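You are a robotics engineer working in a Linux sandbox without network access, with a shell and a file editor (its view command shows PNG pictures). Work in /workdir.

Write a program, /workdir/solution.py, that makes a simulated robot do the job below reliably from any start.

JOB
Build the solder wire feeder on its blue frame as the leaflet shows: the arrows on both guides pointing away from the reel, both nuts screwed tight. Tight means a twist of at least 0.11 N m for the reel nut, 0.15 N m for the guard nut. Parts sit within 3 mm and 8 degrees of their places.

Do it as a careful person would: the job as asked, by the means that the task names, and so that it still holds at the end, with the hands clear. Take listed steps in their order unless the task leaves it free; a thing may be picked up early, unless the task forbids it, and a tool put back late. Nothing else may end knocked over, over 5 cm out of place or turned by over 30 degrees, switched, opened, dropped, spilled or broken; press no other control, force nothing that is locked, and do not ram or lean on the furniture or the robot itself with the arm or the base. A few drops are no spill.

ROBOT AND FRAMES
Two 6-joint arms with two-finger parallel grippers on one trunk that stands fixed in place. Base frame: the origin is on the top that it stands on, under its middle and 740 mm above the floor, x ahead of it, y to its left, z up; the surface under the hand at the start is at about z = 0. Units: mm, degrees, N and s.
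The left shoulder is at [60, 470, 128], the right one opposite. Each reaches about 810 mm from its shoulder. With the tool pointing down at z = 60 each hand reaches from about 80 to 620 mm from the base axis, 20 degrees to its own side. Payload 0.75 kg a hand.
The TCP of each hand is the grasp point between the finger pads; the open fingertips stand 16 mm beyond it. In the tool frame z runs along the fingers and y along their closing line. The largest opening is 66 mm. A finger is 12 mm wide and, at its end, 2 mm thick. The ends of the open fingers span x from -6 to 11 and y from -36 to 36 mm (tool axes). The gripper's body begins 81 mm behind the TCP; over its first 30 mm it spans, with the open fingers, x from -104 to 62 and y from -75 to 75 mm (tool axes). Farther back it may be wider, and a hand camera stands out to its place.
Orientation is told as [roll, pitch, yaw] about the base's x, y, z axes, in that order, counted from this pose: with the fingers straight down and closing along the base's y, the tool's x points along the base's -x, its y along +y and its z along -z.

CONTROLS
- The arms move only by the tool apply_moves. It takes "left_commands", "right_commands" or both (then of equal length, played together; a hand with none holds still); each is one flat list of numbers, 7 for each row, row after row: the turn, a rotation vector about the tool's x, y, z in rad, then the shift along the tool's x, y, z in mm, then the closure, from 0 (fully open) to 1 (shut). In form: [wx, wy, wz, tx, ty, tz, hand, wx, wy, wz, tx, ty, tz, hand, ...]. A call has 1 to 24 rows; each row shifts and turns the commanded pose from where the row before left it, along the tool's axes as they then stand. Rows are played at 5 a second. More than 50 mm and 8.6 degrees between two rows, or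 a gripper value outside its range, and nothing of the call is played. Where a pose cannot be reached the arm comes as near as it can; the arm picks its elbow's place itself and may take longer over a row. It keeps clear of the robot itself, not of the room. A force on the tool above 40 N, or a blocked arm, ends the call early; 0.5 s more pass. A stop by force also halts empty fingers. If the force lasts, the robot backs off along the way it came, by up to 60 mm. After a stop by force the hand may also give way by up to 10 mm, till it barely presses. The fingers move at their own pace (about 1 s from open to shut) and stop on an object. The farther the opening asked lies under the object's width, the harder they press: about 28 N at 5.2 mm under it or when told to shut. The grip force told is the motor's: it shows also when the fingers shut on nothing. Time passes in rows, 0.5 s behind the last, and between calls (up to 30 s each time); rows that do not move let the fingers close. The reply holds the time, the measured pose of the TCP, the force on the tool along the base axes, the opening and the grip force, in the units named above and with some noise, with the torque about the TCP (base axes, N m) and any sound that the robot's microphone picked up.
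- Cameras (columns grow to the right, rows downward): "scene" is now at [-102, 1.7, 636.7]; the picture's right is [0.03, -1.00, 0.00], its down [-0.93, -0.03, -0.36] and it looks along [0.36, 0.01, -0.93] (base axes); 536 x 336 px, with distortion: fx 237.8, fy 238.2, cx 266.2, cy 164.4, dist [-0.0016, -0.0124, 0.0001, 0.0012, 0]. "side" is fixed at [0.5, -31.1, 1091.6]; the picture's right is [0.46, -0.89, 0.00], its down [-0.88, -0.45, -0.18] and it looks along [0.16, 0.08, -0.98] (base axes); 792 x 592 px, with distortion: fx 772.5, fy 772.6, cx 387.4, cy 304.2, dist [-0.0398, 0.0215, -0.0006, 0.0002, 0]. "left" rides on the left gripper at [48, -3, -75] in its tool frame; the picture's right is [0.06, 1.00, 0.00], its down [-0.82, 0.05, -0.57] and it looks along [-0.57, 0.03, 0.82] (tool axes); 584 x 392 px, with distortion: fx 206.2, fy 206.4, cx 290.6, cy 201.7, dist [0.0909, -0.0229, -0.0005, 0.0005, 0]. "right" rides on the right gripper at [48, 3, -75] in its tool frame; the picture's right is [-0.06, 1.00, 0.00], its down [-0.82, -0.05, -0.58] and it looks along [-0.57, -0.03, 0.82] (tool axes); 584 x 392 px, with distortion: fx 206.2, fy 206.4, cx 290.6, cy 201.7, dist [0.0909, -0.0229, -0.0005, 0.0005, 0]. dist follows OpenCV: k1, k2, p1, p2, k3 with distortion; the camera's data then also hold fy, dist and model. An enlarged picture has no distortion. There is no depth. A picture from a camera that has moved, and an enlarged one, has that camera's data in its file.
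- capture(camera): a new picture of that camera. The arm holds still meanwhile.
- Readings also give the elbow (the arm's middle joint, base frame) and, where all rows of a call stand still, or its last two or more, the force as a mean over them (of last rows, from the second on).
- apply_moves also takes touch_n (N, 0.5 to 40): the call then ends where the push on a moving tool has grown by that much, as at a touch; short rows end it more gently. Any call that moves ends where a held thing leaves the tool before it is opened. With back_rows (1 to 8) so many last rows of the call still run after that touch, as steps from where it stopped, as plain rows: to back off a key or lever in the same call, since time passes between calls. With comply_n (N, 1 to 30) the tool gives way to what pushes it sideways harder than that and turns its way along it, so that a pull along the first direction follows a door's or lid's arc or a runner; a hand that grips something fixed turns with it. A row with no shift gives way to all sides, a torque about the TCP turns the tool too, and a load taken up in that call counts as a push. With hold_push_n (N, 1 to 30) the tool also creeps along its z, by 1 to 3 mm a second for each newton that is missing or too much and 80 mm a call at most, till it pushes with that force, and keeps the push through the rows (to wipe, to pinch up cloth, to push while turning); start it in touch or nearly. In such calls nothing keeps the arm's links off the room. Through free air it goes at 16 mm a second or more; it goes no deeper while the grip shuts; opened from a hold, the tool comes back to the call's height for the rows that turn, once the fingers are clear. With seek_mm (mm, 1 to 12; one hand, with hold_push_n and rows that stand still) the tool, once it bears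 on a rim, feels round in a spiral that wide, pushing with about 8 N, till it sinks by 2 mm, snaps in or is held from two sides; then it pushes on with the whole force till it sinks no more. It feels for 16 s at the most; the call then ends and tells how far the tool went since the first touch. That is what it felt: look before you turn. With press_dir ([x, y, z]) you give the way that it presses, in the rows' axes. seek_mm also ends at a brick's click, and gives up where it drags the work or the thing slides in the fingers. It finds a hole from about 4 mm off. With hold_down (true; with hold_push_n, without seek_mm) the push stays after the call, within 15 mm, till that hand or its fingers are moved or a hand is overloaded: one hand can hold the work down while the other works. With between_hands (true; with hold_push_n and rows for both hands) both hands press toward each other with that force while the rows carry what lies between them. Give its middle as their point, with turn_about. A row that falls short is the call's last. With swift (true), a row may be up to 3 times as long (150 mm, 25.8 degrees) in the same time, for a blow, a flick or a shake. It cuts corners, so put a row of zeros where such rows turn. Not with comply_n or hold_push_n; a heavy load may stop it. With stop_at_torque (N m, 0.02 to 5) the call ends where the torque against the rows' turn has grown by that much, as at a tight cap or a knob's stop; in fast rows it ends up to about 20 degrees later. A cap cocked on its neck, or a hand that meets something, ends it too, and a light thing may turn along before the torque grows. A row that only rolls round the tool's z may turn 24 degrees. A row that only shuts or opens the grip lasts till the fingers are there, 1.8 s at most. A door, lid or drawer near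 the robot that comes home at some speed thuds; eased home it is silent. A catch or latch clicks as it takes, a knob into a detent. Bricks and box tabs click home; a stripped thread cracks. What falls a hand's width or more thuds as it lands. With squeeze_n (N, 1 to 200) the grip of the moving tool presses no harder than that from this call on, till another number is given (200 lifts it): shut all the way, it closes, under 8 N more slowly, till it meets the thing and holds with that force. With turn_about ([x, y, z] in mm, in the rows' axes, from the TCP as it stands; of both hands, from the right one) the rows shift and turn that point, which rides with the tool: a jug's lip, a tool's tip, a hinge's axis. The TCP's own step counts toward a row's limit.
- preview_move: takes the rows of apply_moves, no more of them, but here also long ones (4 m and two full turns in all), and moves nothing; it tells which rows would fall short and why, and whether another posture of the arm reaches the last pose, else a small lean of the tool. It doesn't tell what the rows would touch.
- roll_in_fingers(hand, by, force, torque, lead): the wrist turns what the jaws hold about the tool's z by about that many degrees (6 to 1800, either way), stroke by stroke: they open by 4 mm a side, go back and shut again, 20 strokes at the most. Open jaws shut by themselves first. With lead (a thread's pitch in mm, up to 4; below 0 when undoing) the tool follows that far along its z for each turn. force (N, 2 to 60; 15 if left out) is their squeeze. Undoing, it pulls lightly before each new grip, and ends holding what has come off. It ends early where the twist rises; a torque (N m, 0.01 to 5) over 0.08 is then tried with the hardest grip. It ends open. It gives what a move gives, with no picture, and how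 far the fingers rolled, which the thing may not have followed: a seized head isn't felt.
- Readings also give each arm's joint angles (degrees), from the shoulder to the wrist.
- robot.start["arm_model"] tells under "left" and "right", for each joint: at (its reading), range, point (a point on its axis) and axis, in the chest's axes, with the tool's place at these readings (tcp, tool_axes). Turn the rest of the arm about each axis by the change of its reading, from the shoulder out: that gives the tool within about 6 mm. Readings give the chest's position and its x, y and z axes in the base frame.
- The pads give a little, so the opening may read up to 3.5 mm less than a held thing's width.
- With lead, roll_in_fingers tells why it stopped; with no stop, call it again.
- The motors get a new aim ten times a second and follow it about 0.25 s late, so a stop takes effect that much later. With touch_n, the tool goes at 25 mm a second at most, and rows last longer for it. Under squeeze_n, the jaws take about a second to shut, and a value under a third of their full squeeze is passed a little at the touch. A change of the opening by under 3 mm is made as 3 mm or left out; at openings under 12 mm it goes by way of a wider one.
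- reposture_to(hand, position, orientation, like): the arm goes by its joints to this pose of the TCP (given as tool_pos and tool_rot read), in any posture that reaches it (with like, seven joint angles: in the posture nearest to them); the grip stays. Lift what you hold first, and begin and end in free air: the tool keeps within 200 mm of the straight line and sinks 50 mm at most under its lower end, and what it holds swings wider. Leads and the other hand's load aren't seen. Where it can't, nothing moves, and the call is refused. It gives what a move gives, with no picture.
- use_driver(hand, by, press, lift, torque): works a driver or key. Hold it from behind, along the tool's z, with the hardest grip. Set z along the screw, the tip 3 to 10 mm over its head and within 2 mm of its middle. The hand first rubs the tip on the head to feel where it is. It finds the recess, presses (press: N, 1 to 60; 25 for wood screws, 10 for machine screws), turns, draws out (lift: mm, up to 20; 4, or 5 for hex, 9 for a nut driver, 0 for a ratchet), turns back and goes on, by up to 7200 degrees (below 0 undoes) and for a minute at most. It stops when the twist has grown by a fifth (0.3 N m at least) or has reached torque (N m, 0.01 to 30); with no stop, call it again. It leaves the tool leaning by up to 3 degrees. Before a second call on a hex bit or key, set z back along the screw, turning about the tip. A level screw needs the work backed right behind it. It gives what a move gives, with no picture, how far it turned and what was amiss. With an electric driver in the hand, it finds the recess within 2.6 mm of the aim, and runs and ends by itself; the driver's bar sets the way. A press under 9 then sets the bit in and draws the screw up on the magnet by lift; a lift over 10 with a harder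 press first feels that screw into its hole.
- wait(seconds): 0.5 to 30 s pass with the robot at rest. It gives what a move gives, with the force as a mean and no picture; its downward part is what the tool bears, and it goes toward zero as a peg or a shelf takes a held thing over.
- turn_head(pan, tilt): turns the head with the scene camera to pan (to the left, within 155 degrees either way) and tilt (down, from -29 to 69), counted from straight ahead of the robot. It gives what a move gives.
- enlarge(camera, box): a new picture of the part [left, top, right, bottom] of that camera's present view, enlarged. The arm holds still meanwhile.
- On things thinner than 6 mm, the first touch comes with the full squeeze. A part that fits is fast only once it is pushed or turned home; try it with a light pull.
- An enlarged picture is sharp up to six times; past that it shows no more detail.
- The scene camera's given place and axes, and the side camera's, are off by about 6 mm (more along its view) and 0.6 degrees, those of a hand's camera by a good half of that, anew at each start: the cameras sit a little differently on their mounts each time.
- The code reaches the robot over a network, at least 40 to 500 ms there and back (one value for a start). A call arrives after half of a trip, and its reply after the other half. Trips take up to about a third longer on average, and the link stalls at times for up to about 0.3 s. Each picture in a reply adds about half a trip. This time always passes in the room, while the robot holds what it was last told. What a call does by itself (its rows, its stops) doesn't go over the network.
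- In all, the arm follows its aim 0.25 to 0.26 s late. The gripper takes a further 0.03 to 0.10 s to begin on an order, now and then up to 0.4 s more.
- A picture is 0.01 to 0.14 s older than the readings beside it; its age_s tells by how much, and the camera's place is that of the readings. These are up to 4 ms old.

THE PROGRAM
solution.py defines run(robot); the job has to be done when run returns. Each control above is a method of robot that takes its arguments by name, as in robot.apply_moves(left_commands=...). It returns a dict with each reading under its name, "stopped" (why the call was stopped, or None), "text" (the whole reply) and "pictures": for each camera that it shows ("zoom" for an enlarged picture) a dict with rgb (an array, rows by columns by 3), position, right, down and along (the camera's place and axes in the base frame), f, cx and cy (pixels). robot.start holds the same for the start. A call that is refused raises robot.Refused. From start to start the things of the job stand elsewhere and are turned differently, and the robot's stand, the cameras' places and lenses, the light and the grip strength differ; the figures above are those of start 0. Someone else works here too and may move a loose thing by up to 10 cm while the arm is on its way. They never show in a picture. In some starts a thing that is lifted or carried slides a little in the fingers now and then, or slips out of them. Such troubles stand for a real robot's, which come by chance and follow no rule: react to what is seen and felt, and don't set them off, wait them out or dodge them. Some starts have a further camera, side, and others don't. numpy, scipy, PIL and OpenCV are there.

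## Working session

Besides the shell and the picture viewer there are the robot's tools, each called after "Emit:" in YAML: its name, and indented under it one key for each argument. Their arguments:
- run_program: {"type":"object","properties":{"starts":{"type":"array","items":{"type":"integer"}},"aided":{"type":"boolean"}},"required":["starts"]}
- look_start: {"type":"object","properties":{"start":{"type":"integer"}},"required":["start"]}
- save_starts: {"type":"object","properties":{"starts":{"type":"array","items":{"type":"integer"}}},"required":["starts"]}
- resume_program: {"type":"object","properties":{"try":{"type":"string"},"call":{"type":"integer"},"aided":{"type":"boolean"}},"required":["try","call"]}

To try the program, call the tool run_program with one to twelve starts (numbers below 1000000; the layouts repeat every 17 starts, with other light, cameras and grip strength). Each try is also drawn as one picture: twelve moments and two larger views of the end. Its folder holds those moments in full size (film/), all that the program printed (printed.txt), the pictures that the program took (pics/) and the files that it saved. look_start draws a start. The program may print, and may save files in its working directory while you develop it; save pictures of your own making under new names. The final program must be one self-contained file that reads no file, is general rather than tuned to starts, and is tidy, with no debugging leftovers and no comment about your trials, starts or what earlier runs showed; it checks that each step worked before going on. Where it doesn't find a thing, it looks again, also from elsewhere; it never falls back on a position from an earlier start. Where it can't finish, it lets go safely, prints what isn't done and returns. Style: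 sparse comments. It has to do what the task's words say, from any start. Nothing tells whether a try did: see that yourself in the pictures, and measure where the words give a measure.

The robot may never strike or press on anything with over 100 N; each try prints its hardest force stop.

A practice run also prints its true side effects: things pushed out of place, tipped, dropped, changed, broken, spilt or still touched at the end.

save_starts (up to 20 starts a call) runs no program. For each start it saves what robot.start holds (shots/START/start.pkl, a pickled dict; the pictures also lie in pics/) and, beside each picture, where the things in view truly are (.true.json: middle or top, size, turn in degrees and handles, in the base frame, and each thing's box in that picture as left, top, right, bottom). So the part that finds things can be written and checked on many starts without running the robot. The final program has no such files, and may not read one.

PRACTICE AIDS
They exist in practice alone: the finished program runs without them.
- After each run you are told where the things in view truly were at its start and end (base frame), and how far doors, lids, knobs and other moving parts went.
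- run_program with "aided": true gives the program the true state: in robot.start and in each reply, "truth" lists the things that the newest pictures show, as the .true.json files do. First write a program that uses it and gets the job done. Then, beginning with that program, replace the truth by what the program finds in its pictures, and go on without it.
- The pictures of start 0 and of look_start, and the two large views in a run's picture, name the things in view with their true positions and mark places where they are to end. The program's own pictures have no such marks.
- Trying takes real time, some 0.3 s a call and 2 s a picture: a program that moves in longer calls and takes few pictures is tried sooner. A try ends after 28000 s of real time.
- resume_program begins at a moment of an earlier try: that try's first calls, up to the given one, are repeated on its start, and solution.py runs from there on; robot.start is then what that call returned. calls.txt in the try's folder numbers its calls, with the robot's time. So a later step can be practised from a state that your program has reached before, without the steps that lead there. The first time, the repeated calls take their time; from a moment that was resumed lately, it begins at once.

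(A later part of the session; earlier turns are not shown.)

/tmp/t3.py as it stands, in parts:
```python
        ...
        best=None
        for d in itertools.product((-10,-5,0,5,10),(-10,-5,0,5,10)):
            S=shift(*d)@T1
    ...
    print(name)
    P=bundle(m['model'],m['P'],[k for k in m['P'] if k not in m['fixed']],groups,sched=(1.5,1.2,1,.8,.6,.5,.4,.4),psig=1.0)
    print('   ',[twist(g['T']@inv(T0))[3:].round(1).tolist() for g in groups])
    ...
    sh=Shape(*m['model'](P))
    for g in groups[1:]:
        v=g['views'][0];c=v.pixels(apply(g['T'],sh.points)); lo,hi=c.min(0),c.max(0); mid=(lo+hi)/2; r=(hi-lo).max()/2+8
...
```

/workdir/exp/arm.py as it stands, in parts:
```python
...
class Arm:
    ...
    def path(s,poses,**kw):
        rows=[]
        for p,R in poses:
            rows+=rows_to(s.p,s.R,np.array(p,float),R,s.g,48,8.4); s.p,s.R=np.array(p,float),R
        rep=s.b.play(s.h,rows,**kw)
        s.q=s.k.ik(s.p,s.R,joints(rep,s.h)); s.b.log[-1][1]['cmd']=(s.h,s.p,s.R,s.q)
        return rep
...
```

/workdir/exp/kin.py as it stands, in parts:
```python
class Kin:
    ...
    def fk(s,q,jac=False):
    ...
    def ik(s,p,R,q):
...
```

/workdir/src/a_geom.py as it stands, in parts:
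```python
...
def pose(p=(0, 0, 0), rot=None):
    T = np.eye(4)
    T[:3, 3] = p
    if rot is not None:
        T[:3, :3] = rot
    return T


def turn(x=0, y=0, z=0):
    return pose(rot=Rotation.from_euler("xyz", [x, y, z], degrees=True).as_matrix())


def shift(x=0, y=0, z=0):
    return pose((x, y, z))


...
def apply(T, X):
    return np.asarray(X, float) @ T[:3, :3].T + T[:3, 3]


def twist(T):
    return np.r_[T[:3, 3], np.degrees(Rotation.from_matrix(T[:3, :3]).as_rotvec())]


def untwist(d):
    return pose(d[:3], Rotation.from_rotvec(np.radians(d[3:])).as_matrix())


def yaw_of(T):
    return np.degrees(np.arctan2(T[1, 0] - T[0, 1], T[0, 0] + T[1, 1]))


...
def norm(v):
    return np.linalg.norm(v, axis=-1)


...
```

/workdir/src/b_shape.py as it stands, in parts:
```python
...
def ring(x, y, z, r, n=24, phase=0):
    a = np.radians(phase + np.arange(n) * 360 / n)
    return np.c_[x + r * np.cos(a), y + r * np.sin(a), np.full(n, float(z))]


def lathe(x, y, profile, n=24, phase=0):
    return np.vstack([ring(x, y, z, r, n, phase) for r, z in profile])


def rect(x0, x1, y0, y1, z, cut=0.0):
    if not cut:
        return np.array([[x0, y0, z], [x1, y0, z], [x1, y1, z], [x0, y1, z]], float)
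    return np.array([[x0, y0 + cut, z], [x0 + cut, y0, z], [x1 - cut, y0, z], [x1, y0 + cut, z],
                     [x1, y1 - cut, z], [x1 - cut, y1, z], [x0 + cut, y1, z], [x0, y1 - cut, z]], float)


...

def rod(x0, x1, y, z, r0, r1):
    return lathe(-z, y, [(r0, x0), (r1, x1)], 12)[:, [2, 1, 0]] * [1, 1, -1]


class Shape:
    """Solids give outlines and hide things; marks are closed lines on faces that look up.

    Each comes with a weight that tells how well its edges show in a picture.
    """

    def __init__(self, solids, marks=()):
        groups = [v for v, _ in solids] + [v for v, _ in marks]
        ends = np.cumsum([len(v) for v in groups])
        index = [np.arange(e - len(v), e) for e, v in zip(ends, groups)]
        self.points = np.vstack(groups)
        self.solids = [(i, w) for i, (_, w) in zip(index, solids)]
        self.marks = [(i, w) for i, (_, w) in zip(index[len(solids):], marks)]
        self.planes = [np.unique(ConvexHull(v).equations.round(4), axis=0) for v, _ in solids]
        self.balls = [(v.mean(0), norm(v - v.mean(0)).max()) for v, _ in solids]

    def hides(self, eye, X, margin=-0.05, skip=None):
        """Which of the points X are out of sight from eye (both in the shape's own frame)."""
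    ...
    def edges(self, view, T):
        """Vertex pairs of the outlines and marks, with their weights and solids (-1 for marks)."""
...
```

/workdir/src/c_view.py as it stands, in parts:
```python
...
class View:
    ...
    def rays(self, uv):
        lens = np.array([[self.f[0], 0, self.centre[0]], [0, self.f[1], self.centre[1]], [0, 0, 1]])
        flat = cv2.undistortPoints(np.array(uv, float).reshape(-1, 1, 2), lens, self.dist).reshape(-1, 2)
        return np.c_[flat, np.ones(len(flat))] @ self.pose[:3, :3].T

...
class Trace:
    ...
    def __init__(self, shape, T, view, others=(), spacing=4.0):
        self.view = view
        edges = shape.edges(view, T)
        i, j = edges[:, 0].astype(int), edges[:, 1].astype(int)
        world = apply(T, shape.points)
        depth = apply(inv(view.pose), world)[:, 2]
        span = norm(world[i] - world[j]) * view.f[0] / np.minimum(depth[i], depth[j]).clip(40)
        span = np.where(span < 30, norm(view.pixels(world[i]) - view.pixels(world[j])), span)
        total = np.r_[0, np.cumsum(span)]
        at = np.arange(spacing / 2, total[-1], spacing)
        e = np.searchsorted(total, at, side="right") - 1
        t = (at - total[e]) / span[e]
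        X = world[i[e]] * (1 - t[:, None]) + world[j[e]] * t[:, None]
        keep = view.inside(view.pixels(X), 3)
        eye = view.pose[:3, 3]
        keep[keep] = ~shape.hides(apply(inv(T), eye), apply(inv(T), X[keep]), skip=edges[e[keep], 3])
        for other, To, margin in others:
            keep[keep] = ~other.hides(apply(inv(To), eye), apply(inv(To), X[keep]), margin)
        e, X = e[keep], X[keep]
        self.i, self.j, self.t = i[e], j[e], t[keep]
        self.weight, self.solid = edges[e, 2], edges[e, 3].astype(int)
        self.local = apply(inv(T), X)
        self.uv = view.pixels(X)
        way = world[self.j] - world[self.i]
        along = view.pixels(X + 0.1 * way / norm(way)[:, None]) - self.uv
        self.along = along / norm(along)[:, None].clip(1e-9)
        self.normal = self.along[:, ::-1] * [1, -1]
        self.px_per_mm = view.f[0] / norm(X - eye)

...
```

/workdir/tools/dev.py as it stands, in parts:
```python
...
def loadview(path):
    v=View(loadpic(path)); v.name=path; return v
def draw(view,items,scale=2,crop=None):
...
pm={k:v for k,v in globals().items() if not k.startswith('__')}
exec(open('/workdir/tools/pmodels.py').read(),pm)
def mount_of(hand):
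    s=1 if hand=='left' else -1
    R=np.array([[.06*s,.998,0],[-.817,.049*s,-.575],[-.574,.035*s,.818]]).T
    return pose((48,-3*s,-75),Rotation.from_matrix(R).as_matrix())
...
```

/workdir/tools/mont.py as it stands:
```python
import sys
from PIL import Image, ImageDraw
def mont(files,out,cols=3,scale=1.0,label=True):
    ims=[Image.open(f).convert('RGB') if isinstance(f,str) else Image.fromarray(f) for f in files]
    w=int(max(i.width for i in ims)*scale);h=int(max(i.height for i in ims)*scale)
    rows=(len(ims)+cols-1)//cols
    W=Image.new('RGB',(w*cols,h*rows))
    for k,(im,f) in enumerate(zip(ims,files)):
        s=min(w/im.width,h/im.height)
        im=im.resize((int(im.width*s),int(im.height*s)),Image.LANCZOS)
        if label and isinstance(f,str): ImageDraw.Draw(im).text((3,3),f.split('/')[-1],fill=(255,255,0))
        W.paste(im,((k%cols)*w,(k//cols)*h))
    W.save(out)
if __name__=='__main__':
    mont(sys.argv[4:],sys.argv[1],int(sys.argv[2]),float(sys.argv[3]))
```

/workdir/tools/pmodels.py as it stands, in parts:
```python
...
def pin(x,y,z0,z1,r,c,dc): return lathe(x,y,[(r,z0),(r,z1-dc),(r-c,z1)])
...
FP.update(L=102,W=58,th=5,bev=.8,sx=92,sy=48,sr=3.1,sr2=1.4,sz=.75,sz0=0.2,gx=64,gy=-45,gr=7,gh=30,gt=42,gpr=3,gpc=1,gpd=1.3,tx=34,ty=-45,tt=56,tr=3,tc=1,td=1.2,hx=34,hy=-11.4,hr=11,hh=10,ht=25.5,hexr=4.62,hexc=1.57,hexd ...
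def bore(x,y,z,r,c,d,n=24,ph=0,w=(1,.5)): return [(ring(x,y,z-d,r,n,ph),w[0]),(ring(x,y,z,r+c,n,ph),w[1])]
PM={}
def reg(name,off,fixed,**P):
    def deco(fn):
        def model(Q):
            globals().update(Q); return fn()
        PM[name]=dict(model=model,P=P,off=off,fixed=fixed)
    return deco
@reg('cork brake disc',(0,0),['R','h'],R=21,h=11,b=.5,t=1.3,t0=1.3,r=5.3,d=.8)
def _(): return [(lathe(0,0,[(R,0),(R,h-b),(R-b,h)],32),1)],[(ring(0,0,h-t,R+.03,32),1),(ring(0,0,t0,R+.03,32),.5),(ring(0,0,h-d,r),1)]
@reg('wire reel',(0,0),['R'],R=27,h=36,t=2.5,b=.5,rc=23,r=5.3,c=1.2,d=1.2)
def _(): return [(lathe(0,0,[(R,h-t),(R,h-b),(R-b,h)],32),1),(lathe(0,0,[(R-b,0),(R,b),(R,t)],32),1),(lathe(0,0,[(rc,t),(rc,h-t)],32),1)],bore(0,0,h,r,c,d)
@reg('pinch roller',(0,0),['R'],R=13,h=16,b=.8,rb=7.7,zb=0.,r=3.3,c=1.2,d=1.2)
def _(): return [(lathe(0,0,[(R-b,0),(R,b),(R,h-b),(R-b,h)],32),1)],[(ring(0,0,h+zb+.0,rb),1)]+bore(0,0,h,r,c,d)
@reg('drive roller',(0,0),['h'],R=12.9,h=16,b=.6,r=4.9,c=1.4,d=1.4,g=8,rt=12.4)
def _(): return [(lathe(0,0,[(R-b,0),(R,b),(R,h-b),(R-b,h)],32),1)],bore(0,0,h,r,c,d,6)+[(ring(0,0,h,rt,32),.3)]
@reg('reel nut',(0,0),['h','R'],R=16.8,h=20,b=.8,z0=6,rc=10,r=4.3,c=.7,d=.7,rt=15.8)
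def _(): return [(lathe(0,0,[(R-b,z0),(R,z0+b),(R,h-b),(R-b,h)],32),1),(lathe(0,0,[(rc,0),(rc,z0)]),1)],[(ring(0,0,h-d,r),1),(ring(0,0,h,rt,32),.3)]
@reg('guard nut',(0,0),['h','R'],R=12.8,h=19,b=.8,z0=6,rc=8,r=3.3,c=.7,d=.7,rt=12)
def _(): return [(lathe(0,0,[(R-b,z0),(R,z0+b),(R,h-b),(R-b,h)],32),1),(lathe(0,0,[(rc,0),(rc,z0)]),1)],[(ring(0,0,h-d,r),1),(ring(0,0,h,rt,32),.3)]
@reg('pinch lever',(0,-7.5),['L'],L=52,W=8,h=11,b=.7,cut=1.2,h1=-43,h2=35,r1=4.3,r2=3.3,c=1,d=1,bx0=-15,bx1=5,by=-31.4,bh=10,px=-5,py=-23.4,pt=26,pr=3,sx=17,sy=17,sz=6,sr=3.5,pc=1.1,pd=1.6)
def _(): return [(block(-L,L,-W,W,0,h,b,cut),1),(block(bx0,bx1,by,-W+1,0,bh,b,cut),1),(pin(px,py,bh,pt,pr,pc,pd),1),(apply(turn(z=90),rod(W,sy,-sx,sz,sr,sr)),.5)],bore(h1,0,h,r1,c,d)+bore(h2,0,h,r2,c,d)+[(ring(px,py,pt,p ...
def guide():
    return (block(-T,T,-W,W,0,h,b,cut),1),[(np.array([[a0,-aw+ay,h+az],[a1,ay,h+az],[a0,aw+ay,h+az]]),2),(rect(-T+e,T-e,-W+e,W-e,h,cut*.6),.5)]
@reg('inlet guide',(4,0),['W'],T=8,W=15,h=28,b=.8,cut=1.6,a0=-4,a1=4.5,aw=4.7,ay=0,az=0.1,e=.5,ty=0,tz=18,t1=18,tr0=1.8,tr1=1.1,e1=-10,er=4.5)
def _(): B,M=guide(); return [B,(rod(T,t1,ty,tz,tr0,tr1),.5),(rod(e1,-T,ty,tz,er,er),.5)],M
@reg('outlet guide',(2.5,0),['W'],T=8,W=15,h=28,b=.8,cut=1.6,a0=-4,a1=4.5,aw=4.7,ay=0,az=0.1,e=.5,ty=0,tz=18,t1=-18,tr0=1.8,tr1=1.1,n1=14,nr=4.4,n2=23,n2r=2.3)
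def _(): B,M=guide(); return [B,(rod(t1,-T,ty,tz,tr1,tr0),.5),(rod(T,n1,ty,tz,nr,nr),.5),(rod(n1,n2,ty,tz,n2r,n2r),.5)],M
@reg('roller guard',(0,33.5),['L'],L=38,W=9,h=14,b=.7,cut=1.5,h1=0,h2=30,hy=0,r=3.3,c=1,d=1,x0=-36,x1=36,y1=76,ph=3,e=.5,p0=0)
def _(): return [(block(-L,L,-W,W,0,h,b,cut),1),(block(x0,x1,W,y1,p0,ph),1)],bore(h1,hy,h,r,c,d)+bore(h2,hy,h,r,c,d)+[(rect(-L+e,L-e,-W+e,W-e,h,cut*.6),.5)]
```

View /tmp/a.png

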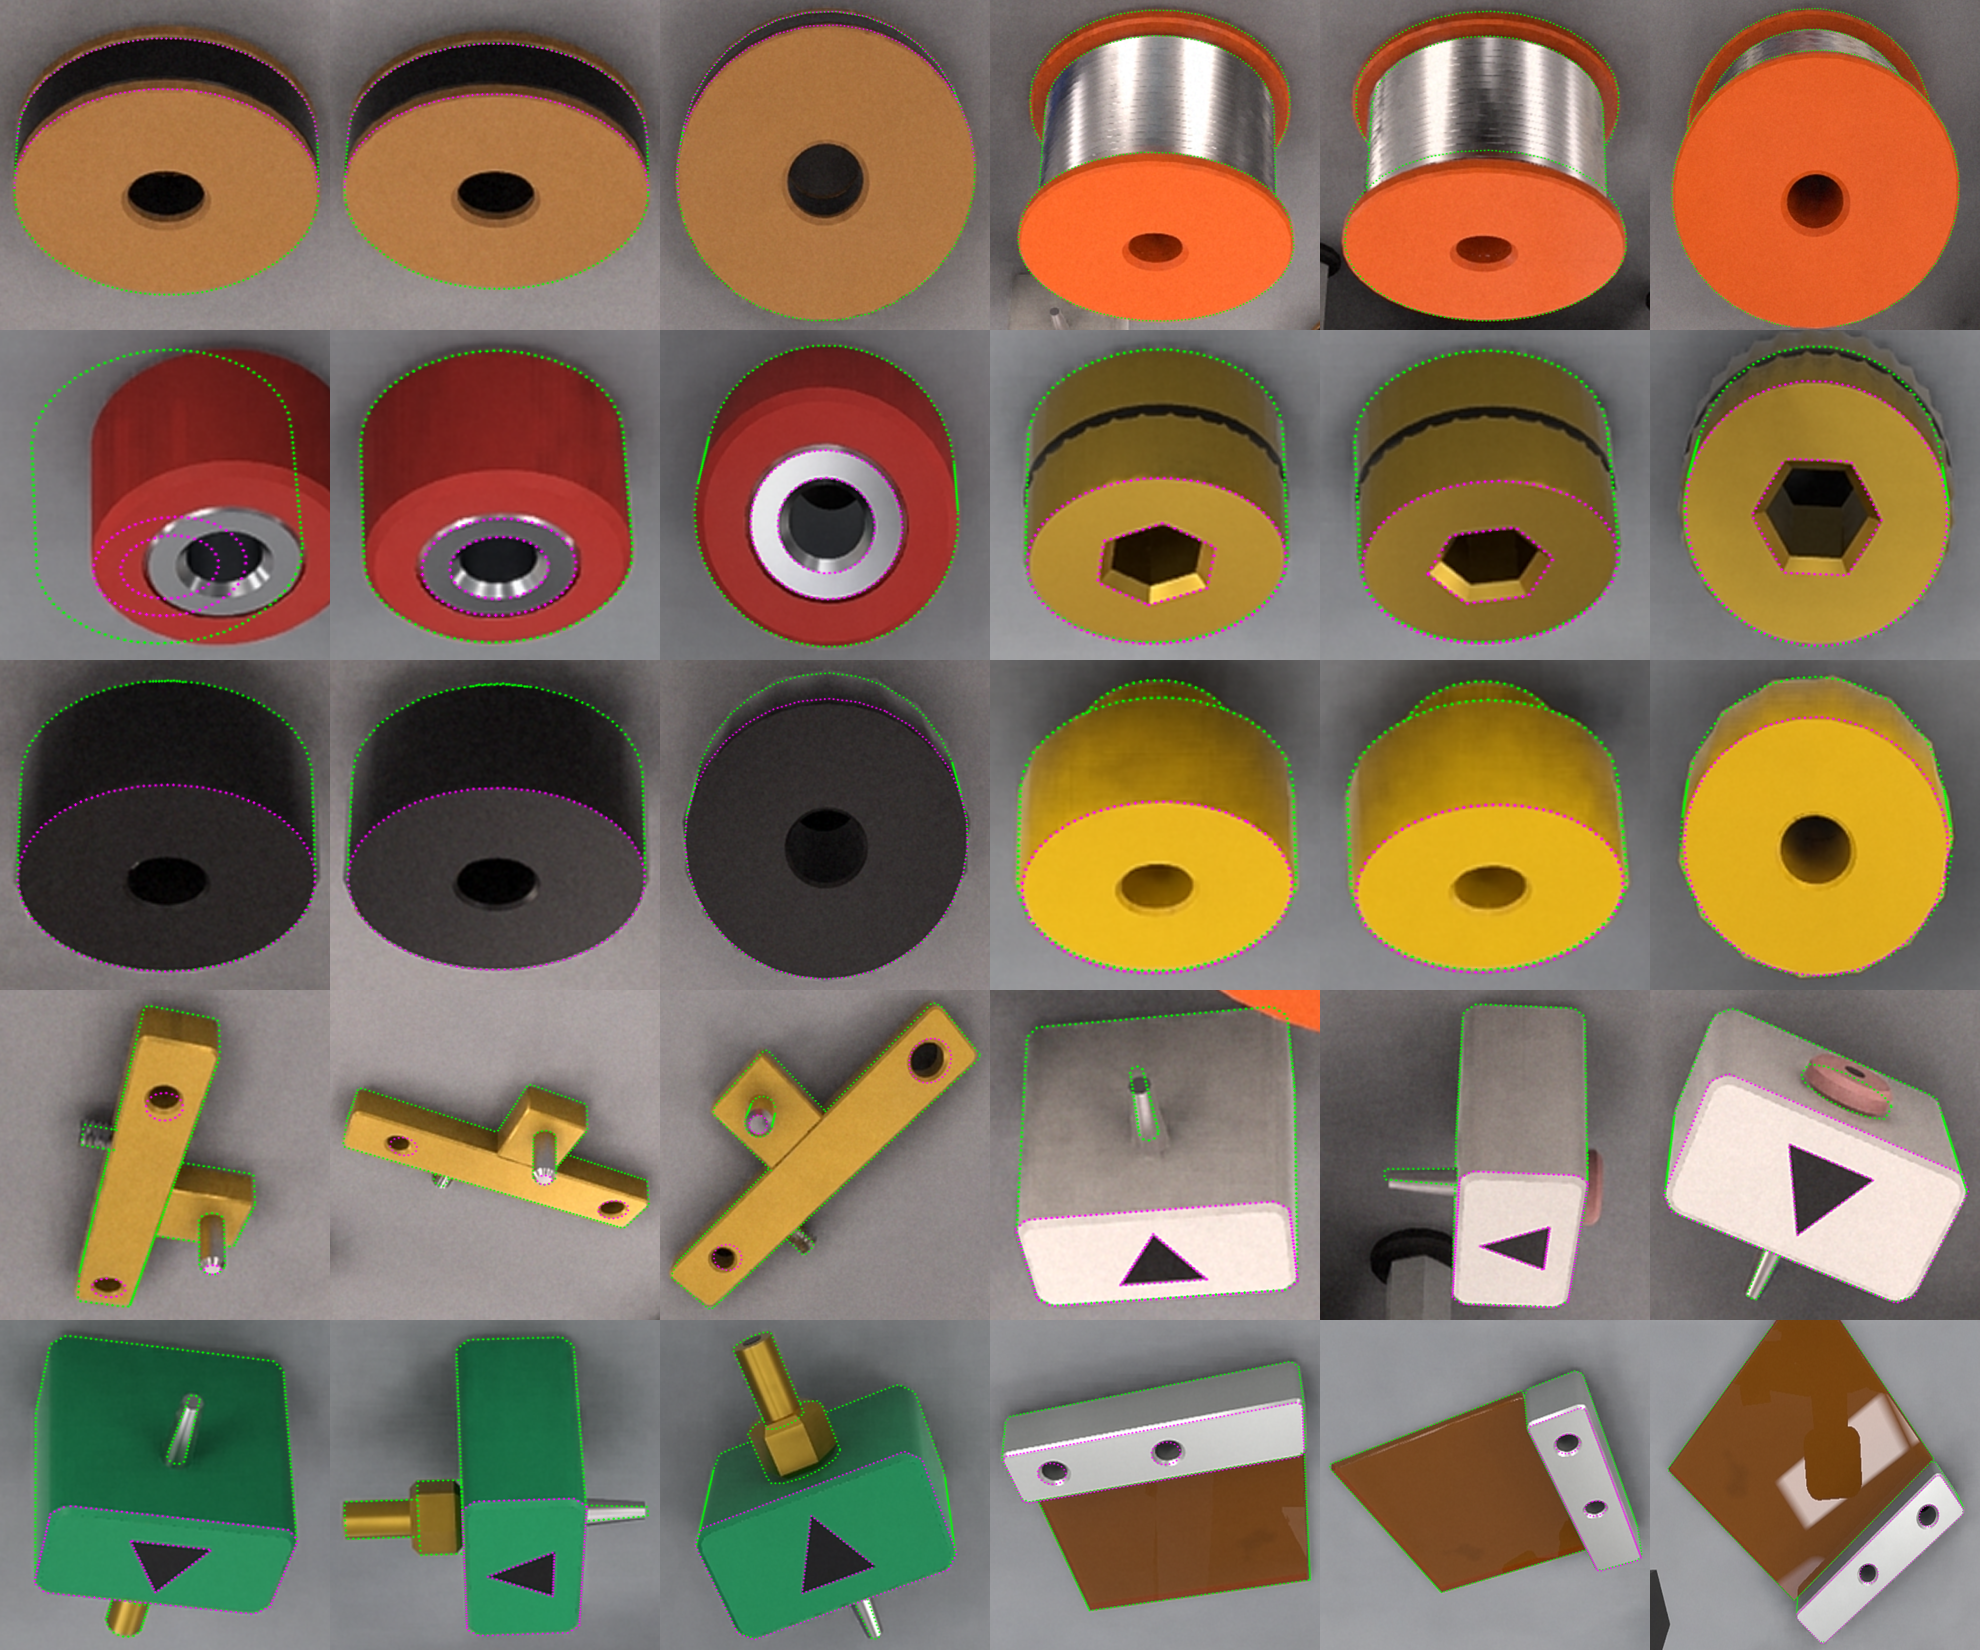

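```bash
cd /workdir; python3 - <<'EOF'
s=open('src/b_shape.py').read()
a=s.index('def rect(');b=s.index('def rod(')
s=s[:a]+'''def rect(x0, x1, y0, y1, z, corner=0.0):
    if not corner:
        return np.array([[x0, y0, z], [x1, y0, z], [x1, y1, z], [x0, y1, z]], float)
    centres = [(x1 - corner, y1 - corner), (x0 + corner, y1 - corner), (x0 + corner, y0 + corner), (x1 - corner, y0 + corner)]
    return np.vstack([ring(x, y, z, corner, 8, 90 * k)[:3] for k, (x, y) in enumerate(centres)])


def block(x0, x1, y0, y1, z0, z1, bevel=0.0, corner=0.0):
    if not bevel:
        return np.vstack([rect(x0, x1, y0, y1, z, corner) for z in (z0, z1)])
    inner = [rect(x0 + bevel, x1 - bevel, y0 + bevel, y1 - bevel, z, corner / 2) for z in (z0, z1)]
    return np.vstack(inner + [rect(x0, x1, y0, y1, z, corner) for z in (z0 + bevel, z1 - bevel)])


'''+s[b:]
s=s.replace('''    """Solids give outlines and hide things; marks are closed lines on faces that look up.
''','''    """Solids give outlines and hide things; marks are closed lines on them, bores lie just under a top.
''')
s=s.replace('''marks=()):
        groups''','''marks=(), bores=()):
        self.first_bore = sum(len(v) for v, _ in [*solids, *marks])
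        marks = [*marks, *bores]
        groups''')
open('src/b_shape.py','w').write(s)
s=open('src/c_view.py').read()
s=s.replace('''        keep[keep] = ~shape.hides(apply(inv(T), eye), apply(inv(T), X[keep]), skip=edges[e[keep], 3])
''','''        raised = apply(inv(T), X) + np.outer(i[e] >= shape.first_bore, [0, 0, 1.5])
        keep[keep] = ~shape.hides(apply(inv(T), eye), raised[keep], skip=edges[e[keep], 3])
''')
open('src/c_view.py','w').write(s)
s=open('tools/pmodels.py').read()
s=s[:s.index('def bore(')]+'''
PM={}
def reg(name,off,fixed,**P):
    def deco(fn):
        def model(Q):
            globals().update(Q); return fn()
        PM[name]=dict(model=model,P=P,off=off,fixed=fixed)
    return deco
def puck(R,z0,z1,b): return lathe(0,0,[(R-b,z0),(R,z0+b),(R,z1-b),(R-b,z1)],32)
@reg('cork brake disc',(0,0),['R','h'],R=21,h=11,b=.5,t=1.5,t0=1.5,r=5.3,d=.9,c=.9)
def _(): return [(puck(R,0,h,b),.7)],[(ring(0,0,h-t,R,32),1),(ring(0,0,t0,R,32),1),(ring(0,0,h,r+c),.3)],[(ring(0,0,h-d,r),1)]
@reg('wire reel',(0,0),['R'],R=27,h=36,t=3,b=.5,rc=24,r=5.3,c=1.2,d=1.2)
def _(): return [(puck(R,h-t,h,b),1),(puck(R,0,t,b),1),(lathe(0,0,[(rc,t),(rc,h-t)],32),1)],[(ring(0,0,h,r+c),.5)],[(ring(0,0,h-d,r),1)]
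@reg('pinch roller',(0,0),['R'],R=13,h=16,b=1,rb=7.5,r=3.5,c=1.2,d=1.2)
def _(): return [(puck(R,0,h,b),1)],[(ring(0,0,h,rb),1),(ring(0,0,h,r+c),.5),(ring(0,0,h-b,R,32),.3)],[(ring(0,0,h-d,r),1)]
@reg('drive roller',(0,0),['h'],R=12.8,h=16,b=.3,r=4.9,c=1.4,d=1.4,g=8.5,g0=7.5)
def _(): return [(puck(R,0,h,b),1)],[(ring(0,0,h,r+c,6),1),(ring(0,0,h,R-b,32),.3),(ring(0,0,g,R,32),.3),(ring(0,0,g0,R,32),.3)],[(ring(0,0,h-d,r,6),1)]
@reg('reel nut',(0,0),['h','R'],R=16.7,h=20,b=.1,z0=6,rc=10,r=4.4,d=.5)
def _(): return [(puck(R,z0,h,b),1),(lathe(0,0,[(rc,0),(rc,z0)]),1)],[(ring(0,0,h,R-b,32),.5)],[(ring(0,0,h-d,r),1)]
@reg('guard nut',(0,0),['h','R'],R=12.7,h=19,b=.1,z0=6,rc=7.5,r=3.4,d=.5)
def _(): return [(puck(R,z0,h,b),1),(lathe(0,0,[(rc,0),(rc,z0)]),1)],[(ring(0,0,h,R-b,32),.5)],[(ring(0,0,h-d,r),1)]
@reg('pinch lever',(0,-7.5),['L'],L=52,W=8,h=12,b=.8,cut=2,h1=-42,h2=36,r1=4.3,r2=3.3,c=1,d=1,bx0=-14,bx1=6,by=-31.4,bh=10,px=-4,py=-23.4,pt=26,pr=3,sx=17,sy=17,sz=6,sr=3.2,pc=1.1,pd=1.6)
def _(): return [(block(-L,L,-W,W,0,h,b,cut),1),(block(bx0,bx1,by,-W+1,0,bh,b,cut),1),(pin(px,py,bh,pt,pr,pc,pd),1),(apply(turn(z=90),rod(W,sy,-sx,sz,sr,sr)),.3)],[(ring(px,py,pt,pr-pc),.5),(rect(-L,L,-W,W,h-b,cut),.5)],[(ring(h1,0,h-d,r1),2),(ring(h2,0,h-d,r2),2)]
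def guide():
    return (block(-T,T,-W,W,0,h,b,cut),1),[(np.array([[a0,-aw,h+az],[a1,0,h+az],[a0,aw,h+az]]),2),(rect(-T,T,-W,W,h-b,cut),.5),(rect(-T+b,T-b,-W+b,W-b,h,cut/2),.2)]
@reg('inlet guide',(4,0),['W','az'],T=8,W=15,h=28,b=.8,cut=3,a0=-4,a1=5,aw=5,az=0.02,ty=0,tz=18,t1=18,tr0=1.8,tr1=1.1,e1=-10,er=4.8)
def _(): B,M=guide(); return [B,(rod(T,t1,ty,tz,tr0,tr1),.3),(rod(e1,-T,ty,tz,er,er),.5)],M
@reg('outlet guide',(3,0),['W','az'],T=8,W=15,h=28,b=.8,cut=3,a0=-4,a1=5,aw=5,az=0.02,ty=0,tz=18,t1=-17.5,tr0=1.8,tr1=1.1,n1=14,nr=4.7,n2=24,n2r=2.5)
def _(): B,M=guide(); return [B,(rod(t1,-T,ty,tz,tr1,tr0),.3),(rod(T,n1,ty,tz,nr,nr),.5),(rod(n1,n2,ty,tz,n2r,n2r),.5)],M
@reg('roller guard',(0,33.5),['L'],L=38,W=9,h=14,b=.8,cut=2,h1=-4,h2=26,hy=0,r=3.3,c=1,d=1,x0=-38,x1=38,y1=76,ph=3,p0=0)
def _(): return [(block(-L,L,-W,W,0,h,b,cut),1),(block(x0,x1,W,y1,p0,ph),1)],[(ring(h1,hy,h,r+c),.5),(ring(h2,hy,h,r+c),.5),(rect(-L,L,-W,W,h-b,cut),.5)],[(ring(h1,hy,h-d,r),2),(ring(h2,hy,h-d,r),2)]
'''
open('tools/pmodels.py','w').write(s)
s=open('/tmp/t3.py').read()
s=s.replace("(-10,-5,0,5,10),(-10,-5,0,5,10)","(-15,-10,-5,0,5,10,15),(-15,-10,-5,0,5,10,15)").replace("for g in groups[1:]:","for g in groups[1:] if name in ('pinch lever','roller guard','cork brake disc','drive roller') else []:").replace("(1.5,1.2,1,.8,.6,.5,.4,.4)","(1,.8,.6,.5,.4,.4,.4)").replace("psig=1.0","psig=.5")
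open('/tmp/t3.py','w').write(s)
EOF
python3 /tmp/t3.py
```

```text
cork brake disc
b=1.35(0.05) t=1.27(0.06) t0=1.35(0.06) r=5.30(0.03) d=1.67(0.06) c=0.18(0.08)
    [[-1.7, -0.6, -0.6], [-0.8, 1.4, 2.1], [-0.8, -0.2, -0.7], [-1.7, 1.1, 2.6]]
wire reel
h=36.21(0.15) t=3.54(0.11) b=0.65(0.10) rc=23.71(0.03) r=5.33(0.03) c=1.27(0.06) d=1.35(0.08)
    [[-1.5, 1.1, 0.8], [-0.4, 1.9, 4.2], [-0.8, 0.4, 0.4], [-0.6, 0.7, 2.0]]
pinch roller
h=16.11(0.13) b=1.07(0.07) rb=7.46(0.02) r=3.74(0.03) c=1.03(0.05) d=1.07(0.07)
    [[0.8, -3.0, -0.2], [2.8, -1.2, -0.8], [-1.0, -1.7, 0.1], [0.5, -2.7, 0.9]]
drive roller
R=12.92(0.09) b=0.21(0.05) r=4.94(0.05) c=1.40(0.05) d=1.22(0.07) g=8.36(0.11) g0=7.03(0.11)
    [[-1.3, -6.9, -2.0], [2.3, -1.5, 1.5], [-1.5, -2.0, -0.2], [2.5, 2.5, -0.6]]
reel nut
b=0.00(0.04) z0=5.98(0.09) rc=10.18(0.14) r=4.45(0.04) d=0.38(0.07)
    [[-3.3, -1.7, 0.7], [-1.3, 1.2, -0.3], [-0.9, 0.2, 3.3], [-2.7, 0.8, -1.4]]
guard nut
b=0.14(0.05) z0=6.99(0.11) rc=7.12(0.12) r=3.35(0.03) d=0.49(0.07)
    [[0.1, -2.8, 1.4], [2.2, -2.2, 4.0], [-0.2, -1.9, 0.8], [0.5, -3.5, 4.4]]
pinch lever
W=8.80(0.02) h=11.27(0.27) b=1.21(0.15) cut=2.21(0.15) h1=-42.04(0.08) h2=36.12(0.08) r1=4.22(0.04) r2=3.48(0.04) c=1.00(0.50) d=1.28(0.15) bx0=-13.99(0.12) bx1=6.29(0.11) by=-31.53(0.10) bh=10.49(0.25) px=-3.54(0.15) py=-22.85(0.08) pt=26.04(0.23) pr=3.37(0.05) sx=16.88(0.17) sy=17.11(0.24) sz=6.12(0.30) sr=2.36(0.15) pc=1.05(0.13) pd=1.99(0.36)
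    [[-1.1, 1.0, 0.3], [1.5, -0.3, -0.0], [-0.4, -0.1, -0.3], [-1.7, 0.2, 0.2]]
inlet guide
T=8.02(0.02) h=27.86(0.13) b=0.80(0.04) cut=2.49(0.08) a0=-3.97(0.04) a1=4.86(0.08) aw=4.91(0.05) ty=-0.22(0.10) tz=17.86(0.18) t1=17.88(0.45) tr0=1.81(0.15) tr1=0.88(0.16) e1=-10.20(0.12) er=4.77(0.17)
    [[-1.8, 1.0, 0.8], [-0.8, 1.8, 0.6], [-0.9, 0.2, 0.9], [-0.5, 0.5, 0.7]]
outlet guide
T=7.99(0.02) h=28.18(0.15) b=0.81(0.05) cut=2.62(0.09) a0=-3.98(0.04) a1=4.95(0.09) aw=4.96(0.05) ty=0.02(0.05) tz=18.15(0.14) t1=-17.49(0.33) tr0=1.14(0.12) tr1=0.67(0.12) n1=13.94(0.12) nr=5.00(0.07) n2=24.00(0.11) n2r=2.52(0.05)
    [[0.6, -2.9, -1.4], [2.7, -1.4, 0.2], [-0.3, -1.7, -1.4], [0.5, -2.6, -1.3]]
roller guard
W=9.06(0.02) h=14.47(0.19) b=0.86(0.09) cut=2.16(0.12) h1=-4.14(0.05) h2=26.11(0.06) hy=0.03(0.03) r=3.36(0.02) c=0.86(0.05) d=1.11(0.10) x0=-38.45(0.08) x1=38.14(0.07) y1=76.35(0.10) ph=2.44(0.16) p0=0.66(0.17)
    [[0.1, -3.4, -0.9], [2.4, -2.2, 0.9], [-1.7, -1.5, -1.4], [-0.2, -3.4, -0.9]]
```

View /tmp/a.png

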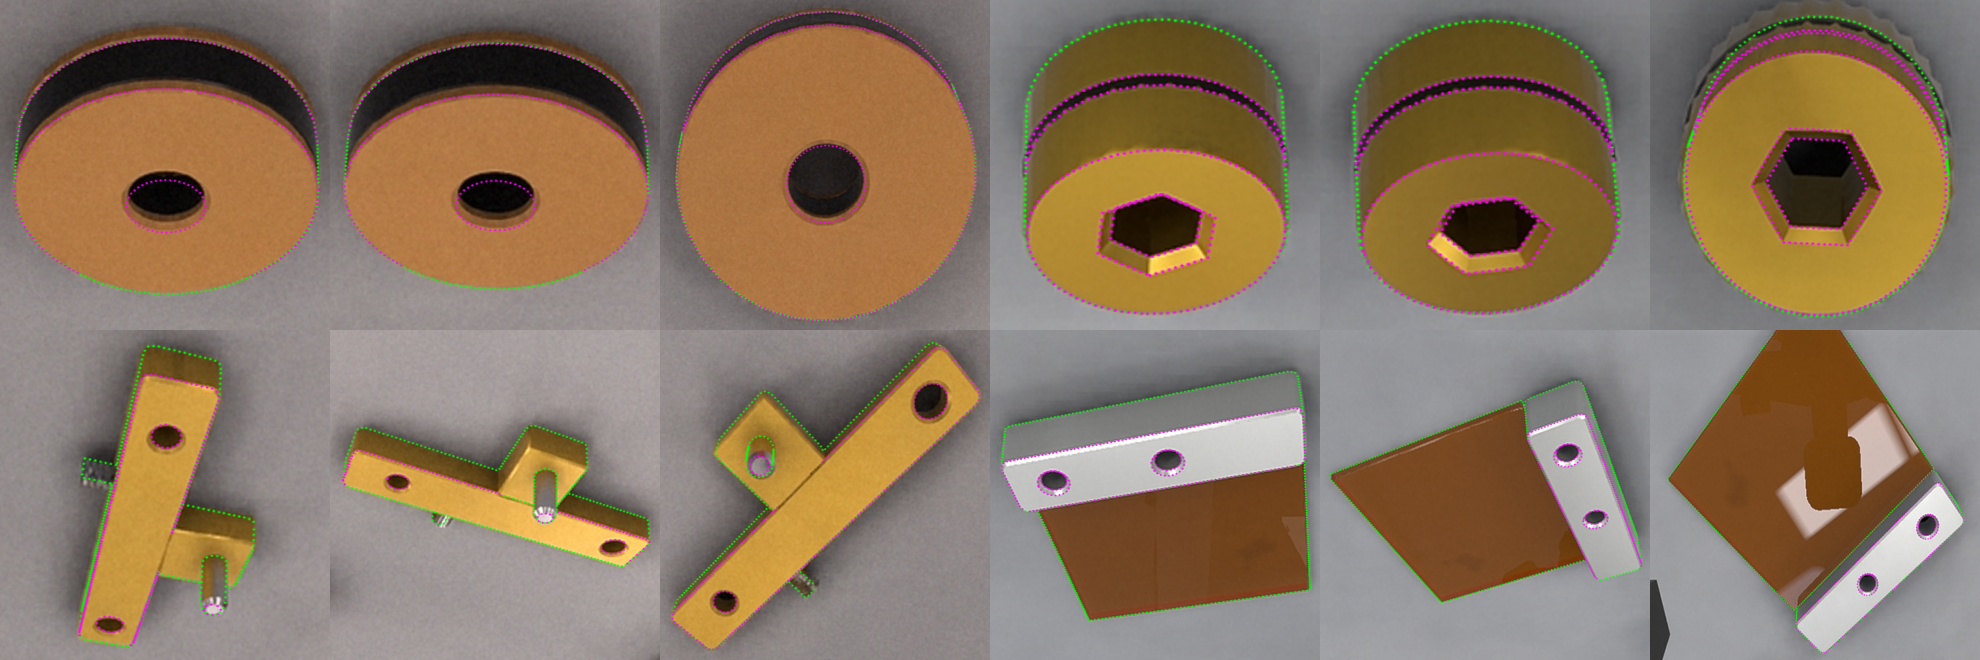

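```bash
cd /workdir; cat > /tmp/t4.py <<'EOF'
exec(open('/workdir/tools/dev.py').read())
from scipy.optimize import least_squares
Rot=Rotation
exec(open('exp/kin.py').read())
P,Ts=pickle.load(open('/tmp/fp3.pkl','rb'))
st=pickle.load(open('shots/4/start.pkl','rb'))
def tp(r,h): return pose(r[h+'_tool_pos'])@turn(*r[h+'_tool_rot'])@DOWN
def cp(c): return pose(c['position'],Rotation.from_matrix(np.array([c['right'],c['down'],c['along']]).T).as_matrix())
names=['004_left','011_left','019_left','026_left','034_left','041_left','049_left','056_left','126_right','134_right','141_right']
parts=pickle.load(open('exp/parts1.pkl','rb'))
tr={t['name']:t for t in json.load(open('shots/4/pics/000_scene.true.json'))['things']}
F=shift(223,63,31.7)@turn(z=-88)
res={}
for h in ('left','right'):
    k=Kin(st,h); M=inv(tp(st,h))@cp(st['pictures'][h]); print(h,'given mount',twist(inv(mount_of(h))@M))
    obs=[]
    def add(v,T,W,sig):
        tool=v.pose@inv(M); q=k.ik(tool[:3,3],tool[:3,:3],np.radians([50,10,80,0,90,50+ (1 if h=='left' else -1)*yaw_of(tool@DOWN)]))
        obs.append((q,inv(v.pose)@T,W,np.array(sig)))
    for n,T in zip(names,Ts):
        if h in n: add(loadview('runs/004_start4/pics/'+n),T,None,[.3,.3,.3,.1,.1,.1])
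    for n,(Pp,L) in parts.items():
        t=tr[n];o=pm['PM'][n]['off'];W=shift(*t['centre'][:2],0)@turn(z=t['yaw'])@shift(-o[0],-o[1],0)
        for fn,T in L:
            if (int(os.path.basename(fn)[:3])<73)==(h=='left') and (n!='drive roller'): add(loadview(fn),T,W,[1,1,1.5,.7,.7,1 if ('guide' in n or 'lever' in n or n=='roller guard') else 1e3])
    def resid(x,sag,show=False):
        r=[];Mm=untwist(x[6:12])@M;Fw=F@untwist([x[12],x[13],x[14],0,0,x[15]])
        for q,C,W,sig in obs:
            p,R,J=k.fk(q,True)
            pw=p-100*R[:,2]; lever=lambda i,pt:0
            # gravity torque proxies
            s2=np.cos(0)*J[2,1]/400; s3=J[2,2]/300; s5=J[2,4]/200
            dq=np.radians(x[:6]+sag*np.array([0,x[16]*s2,x[17]*s3,0,x[18]*s5,0]))
            p,R=k.fk(q+dq)
            e=twist(inv(Fw if W is None else W)@pose(p,R)@Mm@C)
            if show and W is None: print('   ',e)
            r.append(e/sig)
        return np.r_[np.concatenate(r),x[:6]/3,x[6:9]/4,x[9:12]/.4,x[12:16]/.4,x[16:]/2]
    for sag in (0,1):
        s=least_squares(resid,np.zeros(19),args=(sag,),loss='soft_l1');x=s.x
        print(h,sag,'cost',s.cost.round(1),'dq',x[:6],'mount',x[6:12],'F',x[12:16],'sag',x[16:]); 
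    resid(x,1,True)
    res[h]=untwist(x[6:12])@M
pickle.dump(res,open('exp/mount4.pkl','wb'))
EOF
python3 /tmp/t4.py
```

```text
left given mount [-0.72  0.37  0.5  -0.09 -0.02 -0.01]
left 0 cost 45.3 dq [ 0.1   0.01  0.23 -1.26  0.23  0.1 ] mount [-1.69 -3.75  5.29 -0.42 -0.28 -0.  ] F [ 0.05 -0.07 -0.03  0.2 ] sag [0. 0. 0.]
left 1 cost 43.7 dq [ 0.1   0.39 -0.1  -1.26  0.28  0.08] mount [-1.69 -3.76  5.34 -0.43 -0.29 -0.  ] F [0.24 0.02 0.14 0.2 ] sag [ 0.32 -0.25  0.18]
    [-0.01  0.13 -0.1   0.01 -0.08  0.03]
    [0.08 0.   0.27 0.11 0.01 0.11]
    [-0.02  0.18  0.21 -0.02  0.01 -0.02]
    [-0.   -0.07 -0.11 -0.02 -0.01 -0.05]
    [ 0.12 -0.02 -0.31  0.05 -0.1  -0.02]
    [-0.13 -0.05  0.19 -0.02  0.02 -0.04]
    [-0.03  0.04 -0.08 -0.04 -0.   -0.  ]
    [ 0.13 -0.19  0.03  0.01 -0.1   0.03]
right given mount [-0.75  0.47 -0.64 -0.07  0.03 -0.07]
right 0 cost 37.2 dq [-1.39 -0.15 -0.22  1.99  2.16 -2.41] mount [-3.89  0.17  3.21 -0.23  0.12 -0.03] F [-0.2   0.15 -0.07 -0.55] sag [0. 0. 0.]
right 1 cost 32.3 dq [-1.47  0.09 -0.73  2.1   2.31 -2.58] mount [-3.88  0.27  3.58 -0.12  0.11 -0.03] F [-0.09  0.3  -0.04 -0.45] sag [ 0.14 -0.3  -0.46]
    [0.13 0.02 0.04 0.18 0.24 0.02]
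    [ 0.03 -0.04 -0.11  0.02  0.05 -0.01]
    [-0.27  0.18  0.04  0.07 -0.29 -0.03]
```

```bash
cd /workdir; cat >> tools/pmodels.py <<'EOF'
GP=dict(xa=-6,xb=8,zt=16,g0=0,tk=2,xa2=-11,xb2=12,k=1,w=16,xb3=12,xa3=-11,zo=16)
def fingers(P,gap):
    globals().update(P); g=gap/2+g0
    pts=[(xa,g,zt),(xb,g,zt),(xa,g+tk,zo),(xb,g+tk,zo),(xa2,g+k,-20),(xb2,g+k,-20),(xa3,g+w,-20),(xb3,g+w,-20)]
    return [(np.array(pts)*[1,s,1],1) for s in (-1,1)],[]
EOF
cat > /tmp/t5.py <<'EOF'
exec(open('/workdir/tools/dev.py').read())
M=pickle.load(open('exp/mount4.pkl','rb'))
D='runs/005_start4/pics/'
items=[(D+'146_zoom',65.9,'right'),(D+'150_zoom',46,'right'),(D+'154_zoom',26,'right'),(D+'159_zoom',13,'right'),(D+'018_zoom',65.9,'left'),('runs/004_start4/pics/020_zoom',65.9,'left')]
P=pm['GP']
ims=[]
for fn,gap,h in items:
    v=loadview(fn); T=v.pose@inv(M[h])
    ims.append(draw(v,[(Shape(*pm['fingers'](P,gap)),T)],1))
mont(ims,'/tmp/a.png',3)
# triangulate picked corners
def tri(picks):
    A=[];b=[]
    for (fn,gap,h),s,uv in picks:
        v=loadview(fn);T=v.pose@inv(M[h]); d=v.rays([uv])[0]@T[:3,:3]; d/=norm(d); o=M[h][:3,3]-[0,s*gap/2,0]
        d=d*[1,s,1];o=o*[1,s,1]
        Q=np.eye(3)-np.outer(d,d);A.append(Q);b.append(Q@o)
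    A=np.vstack(A);b=np.concatenate(b);x=np.linalg.lstsq(A,b,rcond=None)[0];return x,np.abs(A@x-b).max()
I=items
print('top inner',tri([(I[0],-1,(129,94)),(I[0],1,(499,69)),(I[1],-1,(184,90)),(I[1],1,(441,73)),(I[2],-1,(240,87)),(I[2],1,(385,77)),(I[3],-1,(276,85)),(I[3],1,(348,79))]))
print('bottom inner',tri([(I[0],-1,(143,141)),(I[0],1,(491,121)),(I[1],-1,(195,138)),(I[1],1,(437,124)),(I[2],-1,(247,135)),(I[2],1,(383,127))]))
print('hole apex',tri([(I[0],-1,(95,175)),(I[0],1,(537,150)),(I[1],-1,(157,171)),(I[1],1,(472,153)),(I[2],-1,(219,168)),(I[2],1,(408,157))]))
EOF
python3 /tmp/t5.py
```

```text
top inner (array([ 9.13, -0.53, 13.51]), np.float64(0.965961586839774))
bottom inner (array([ 0.13, -0.97, 12.45]), np.float64(1.0670097976208273))
hole apex (array([ 3.46,  1.  , -4.2 ]), np.float64(1.0734999971614494))
```

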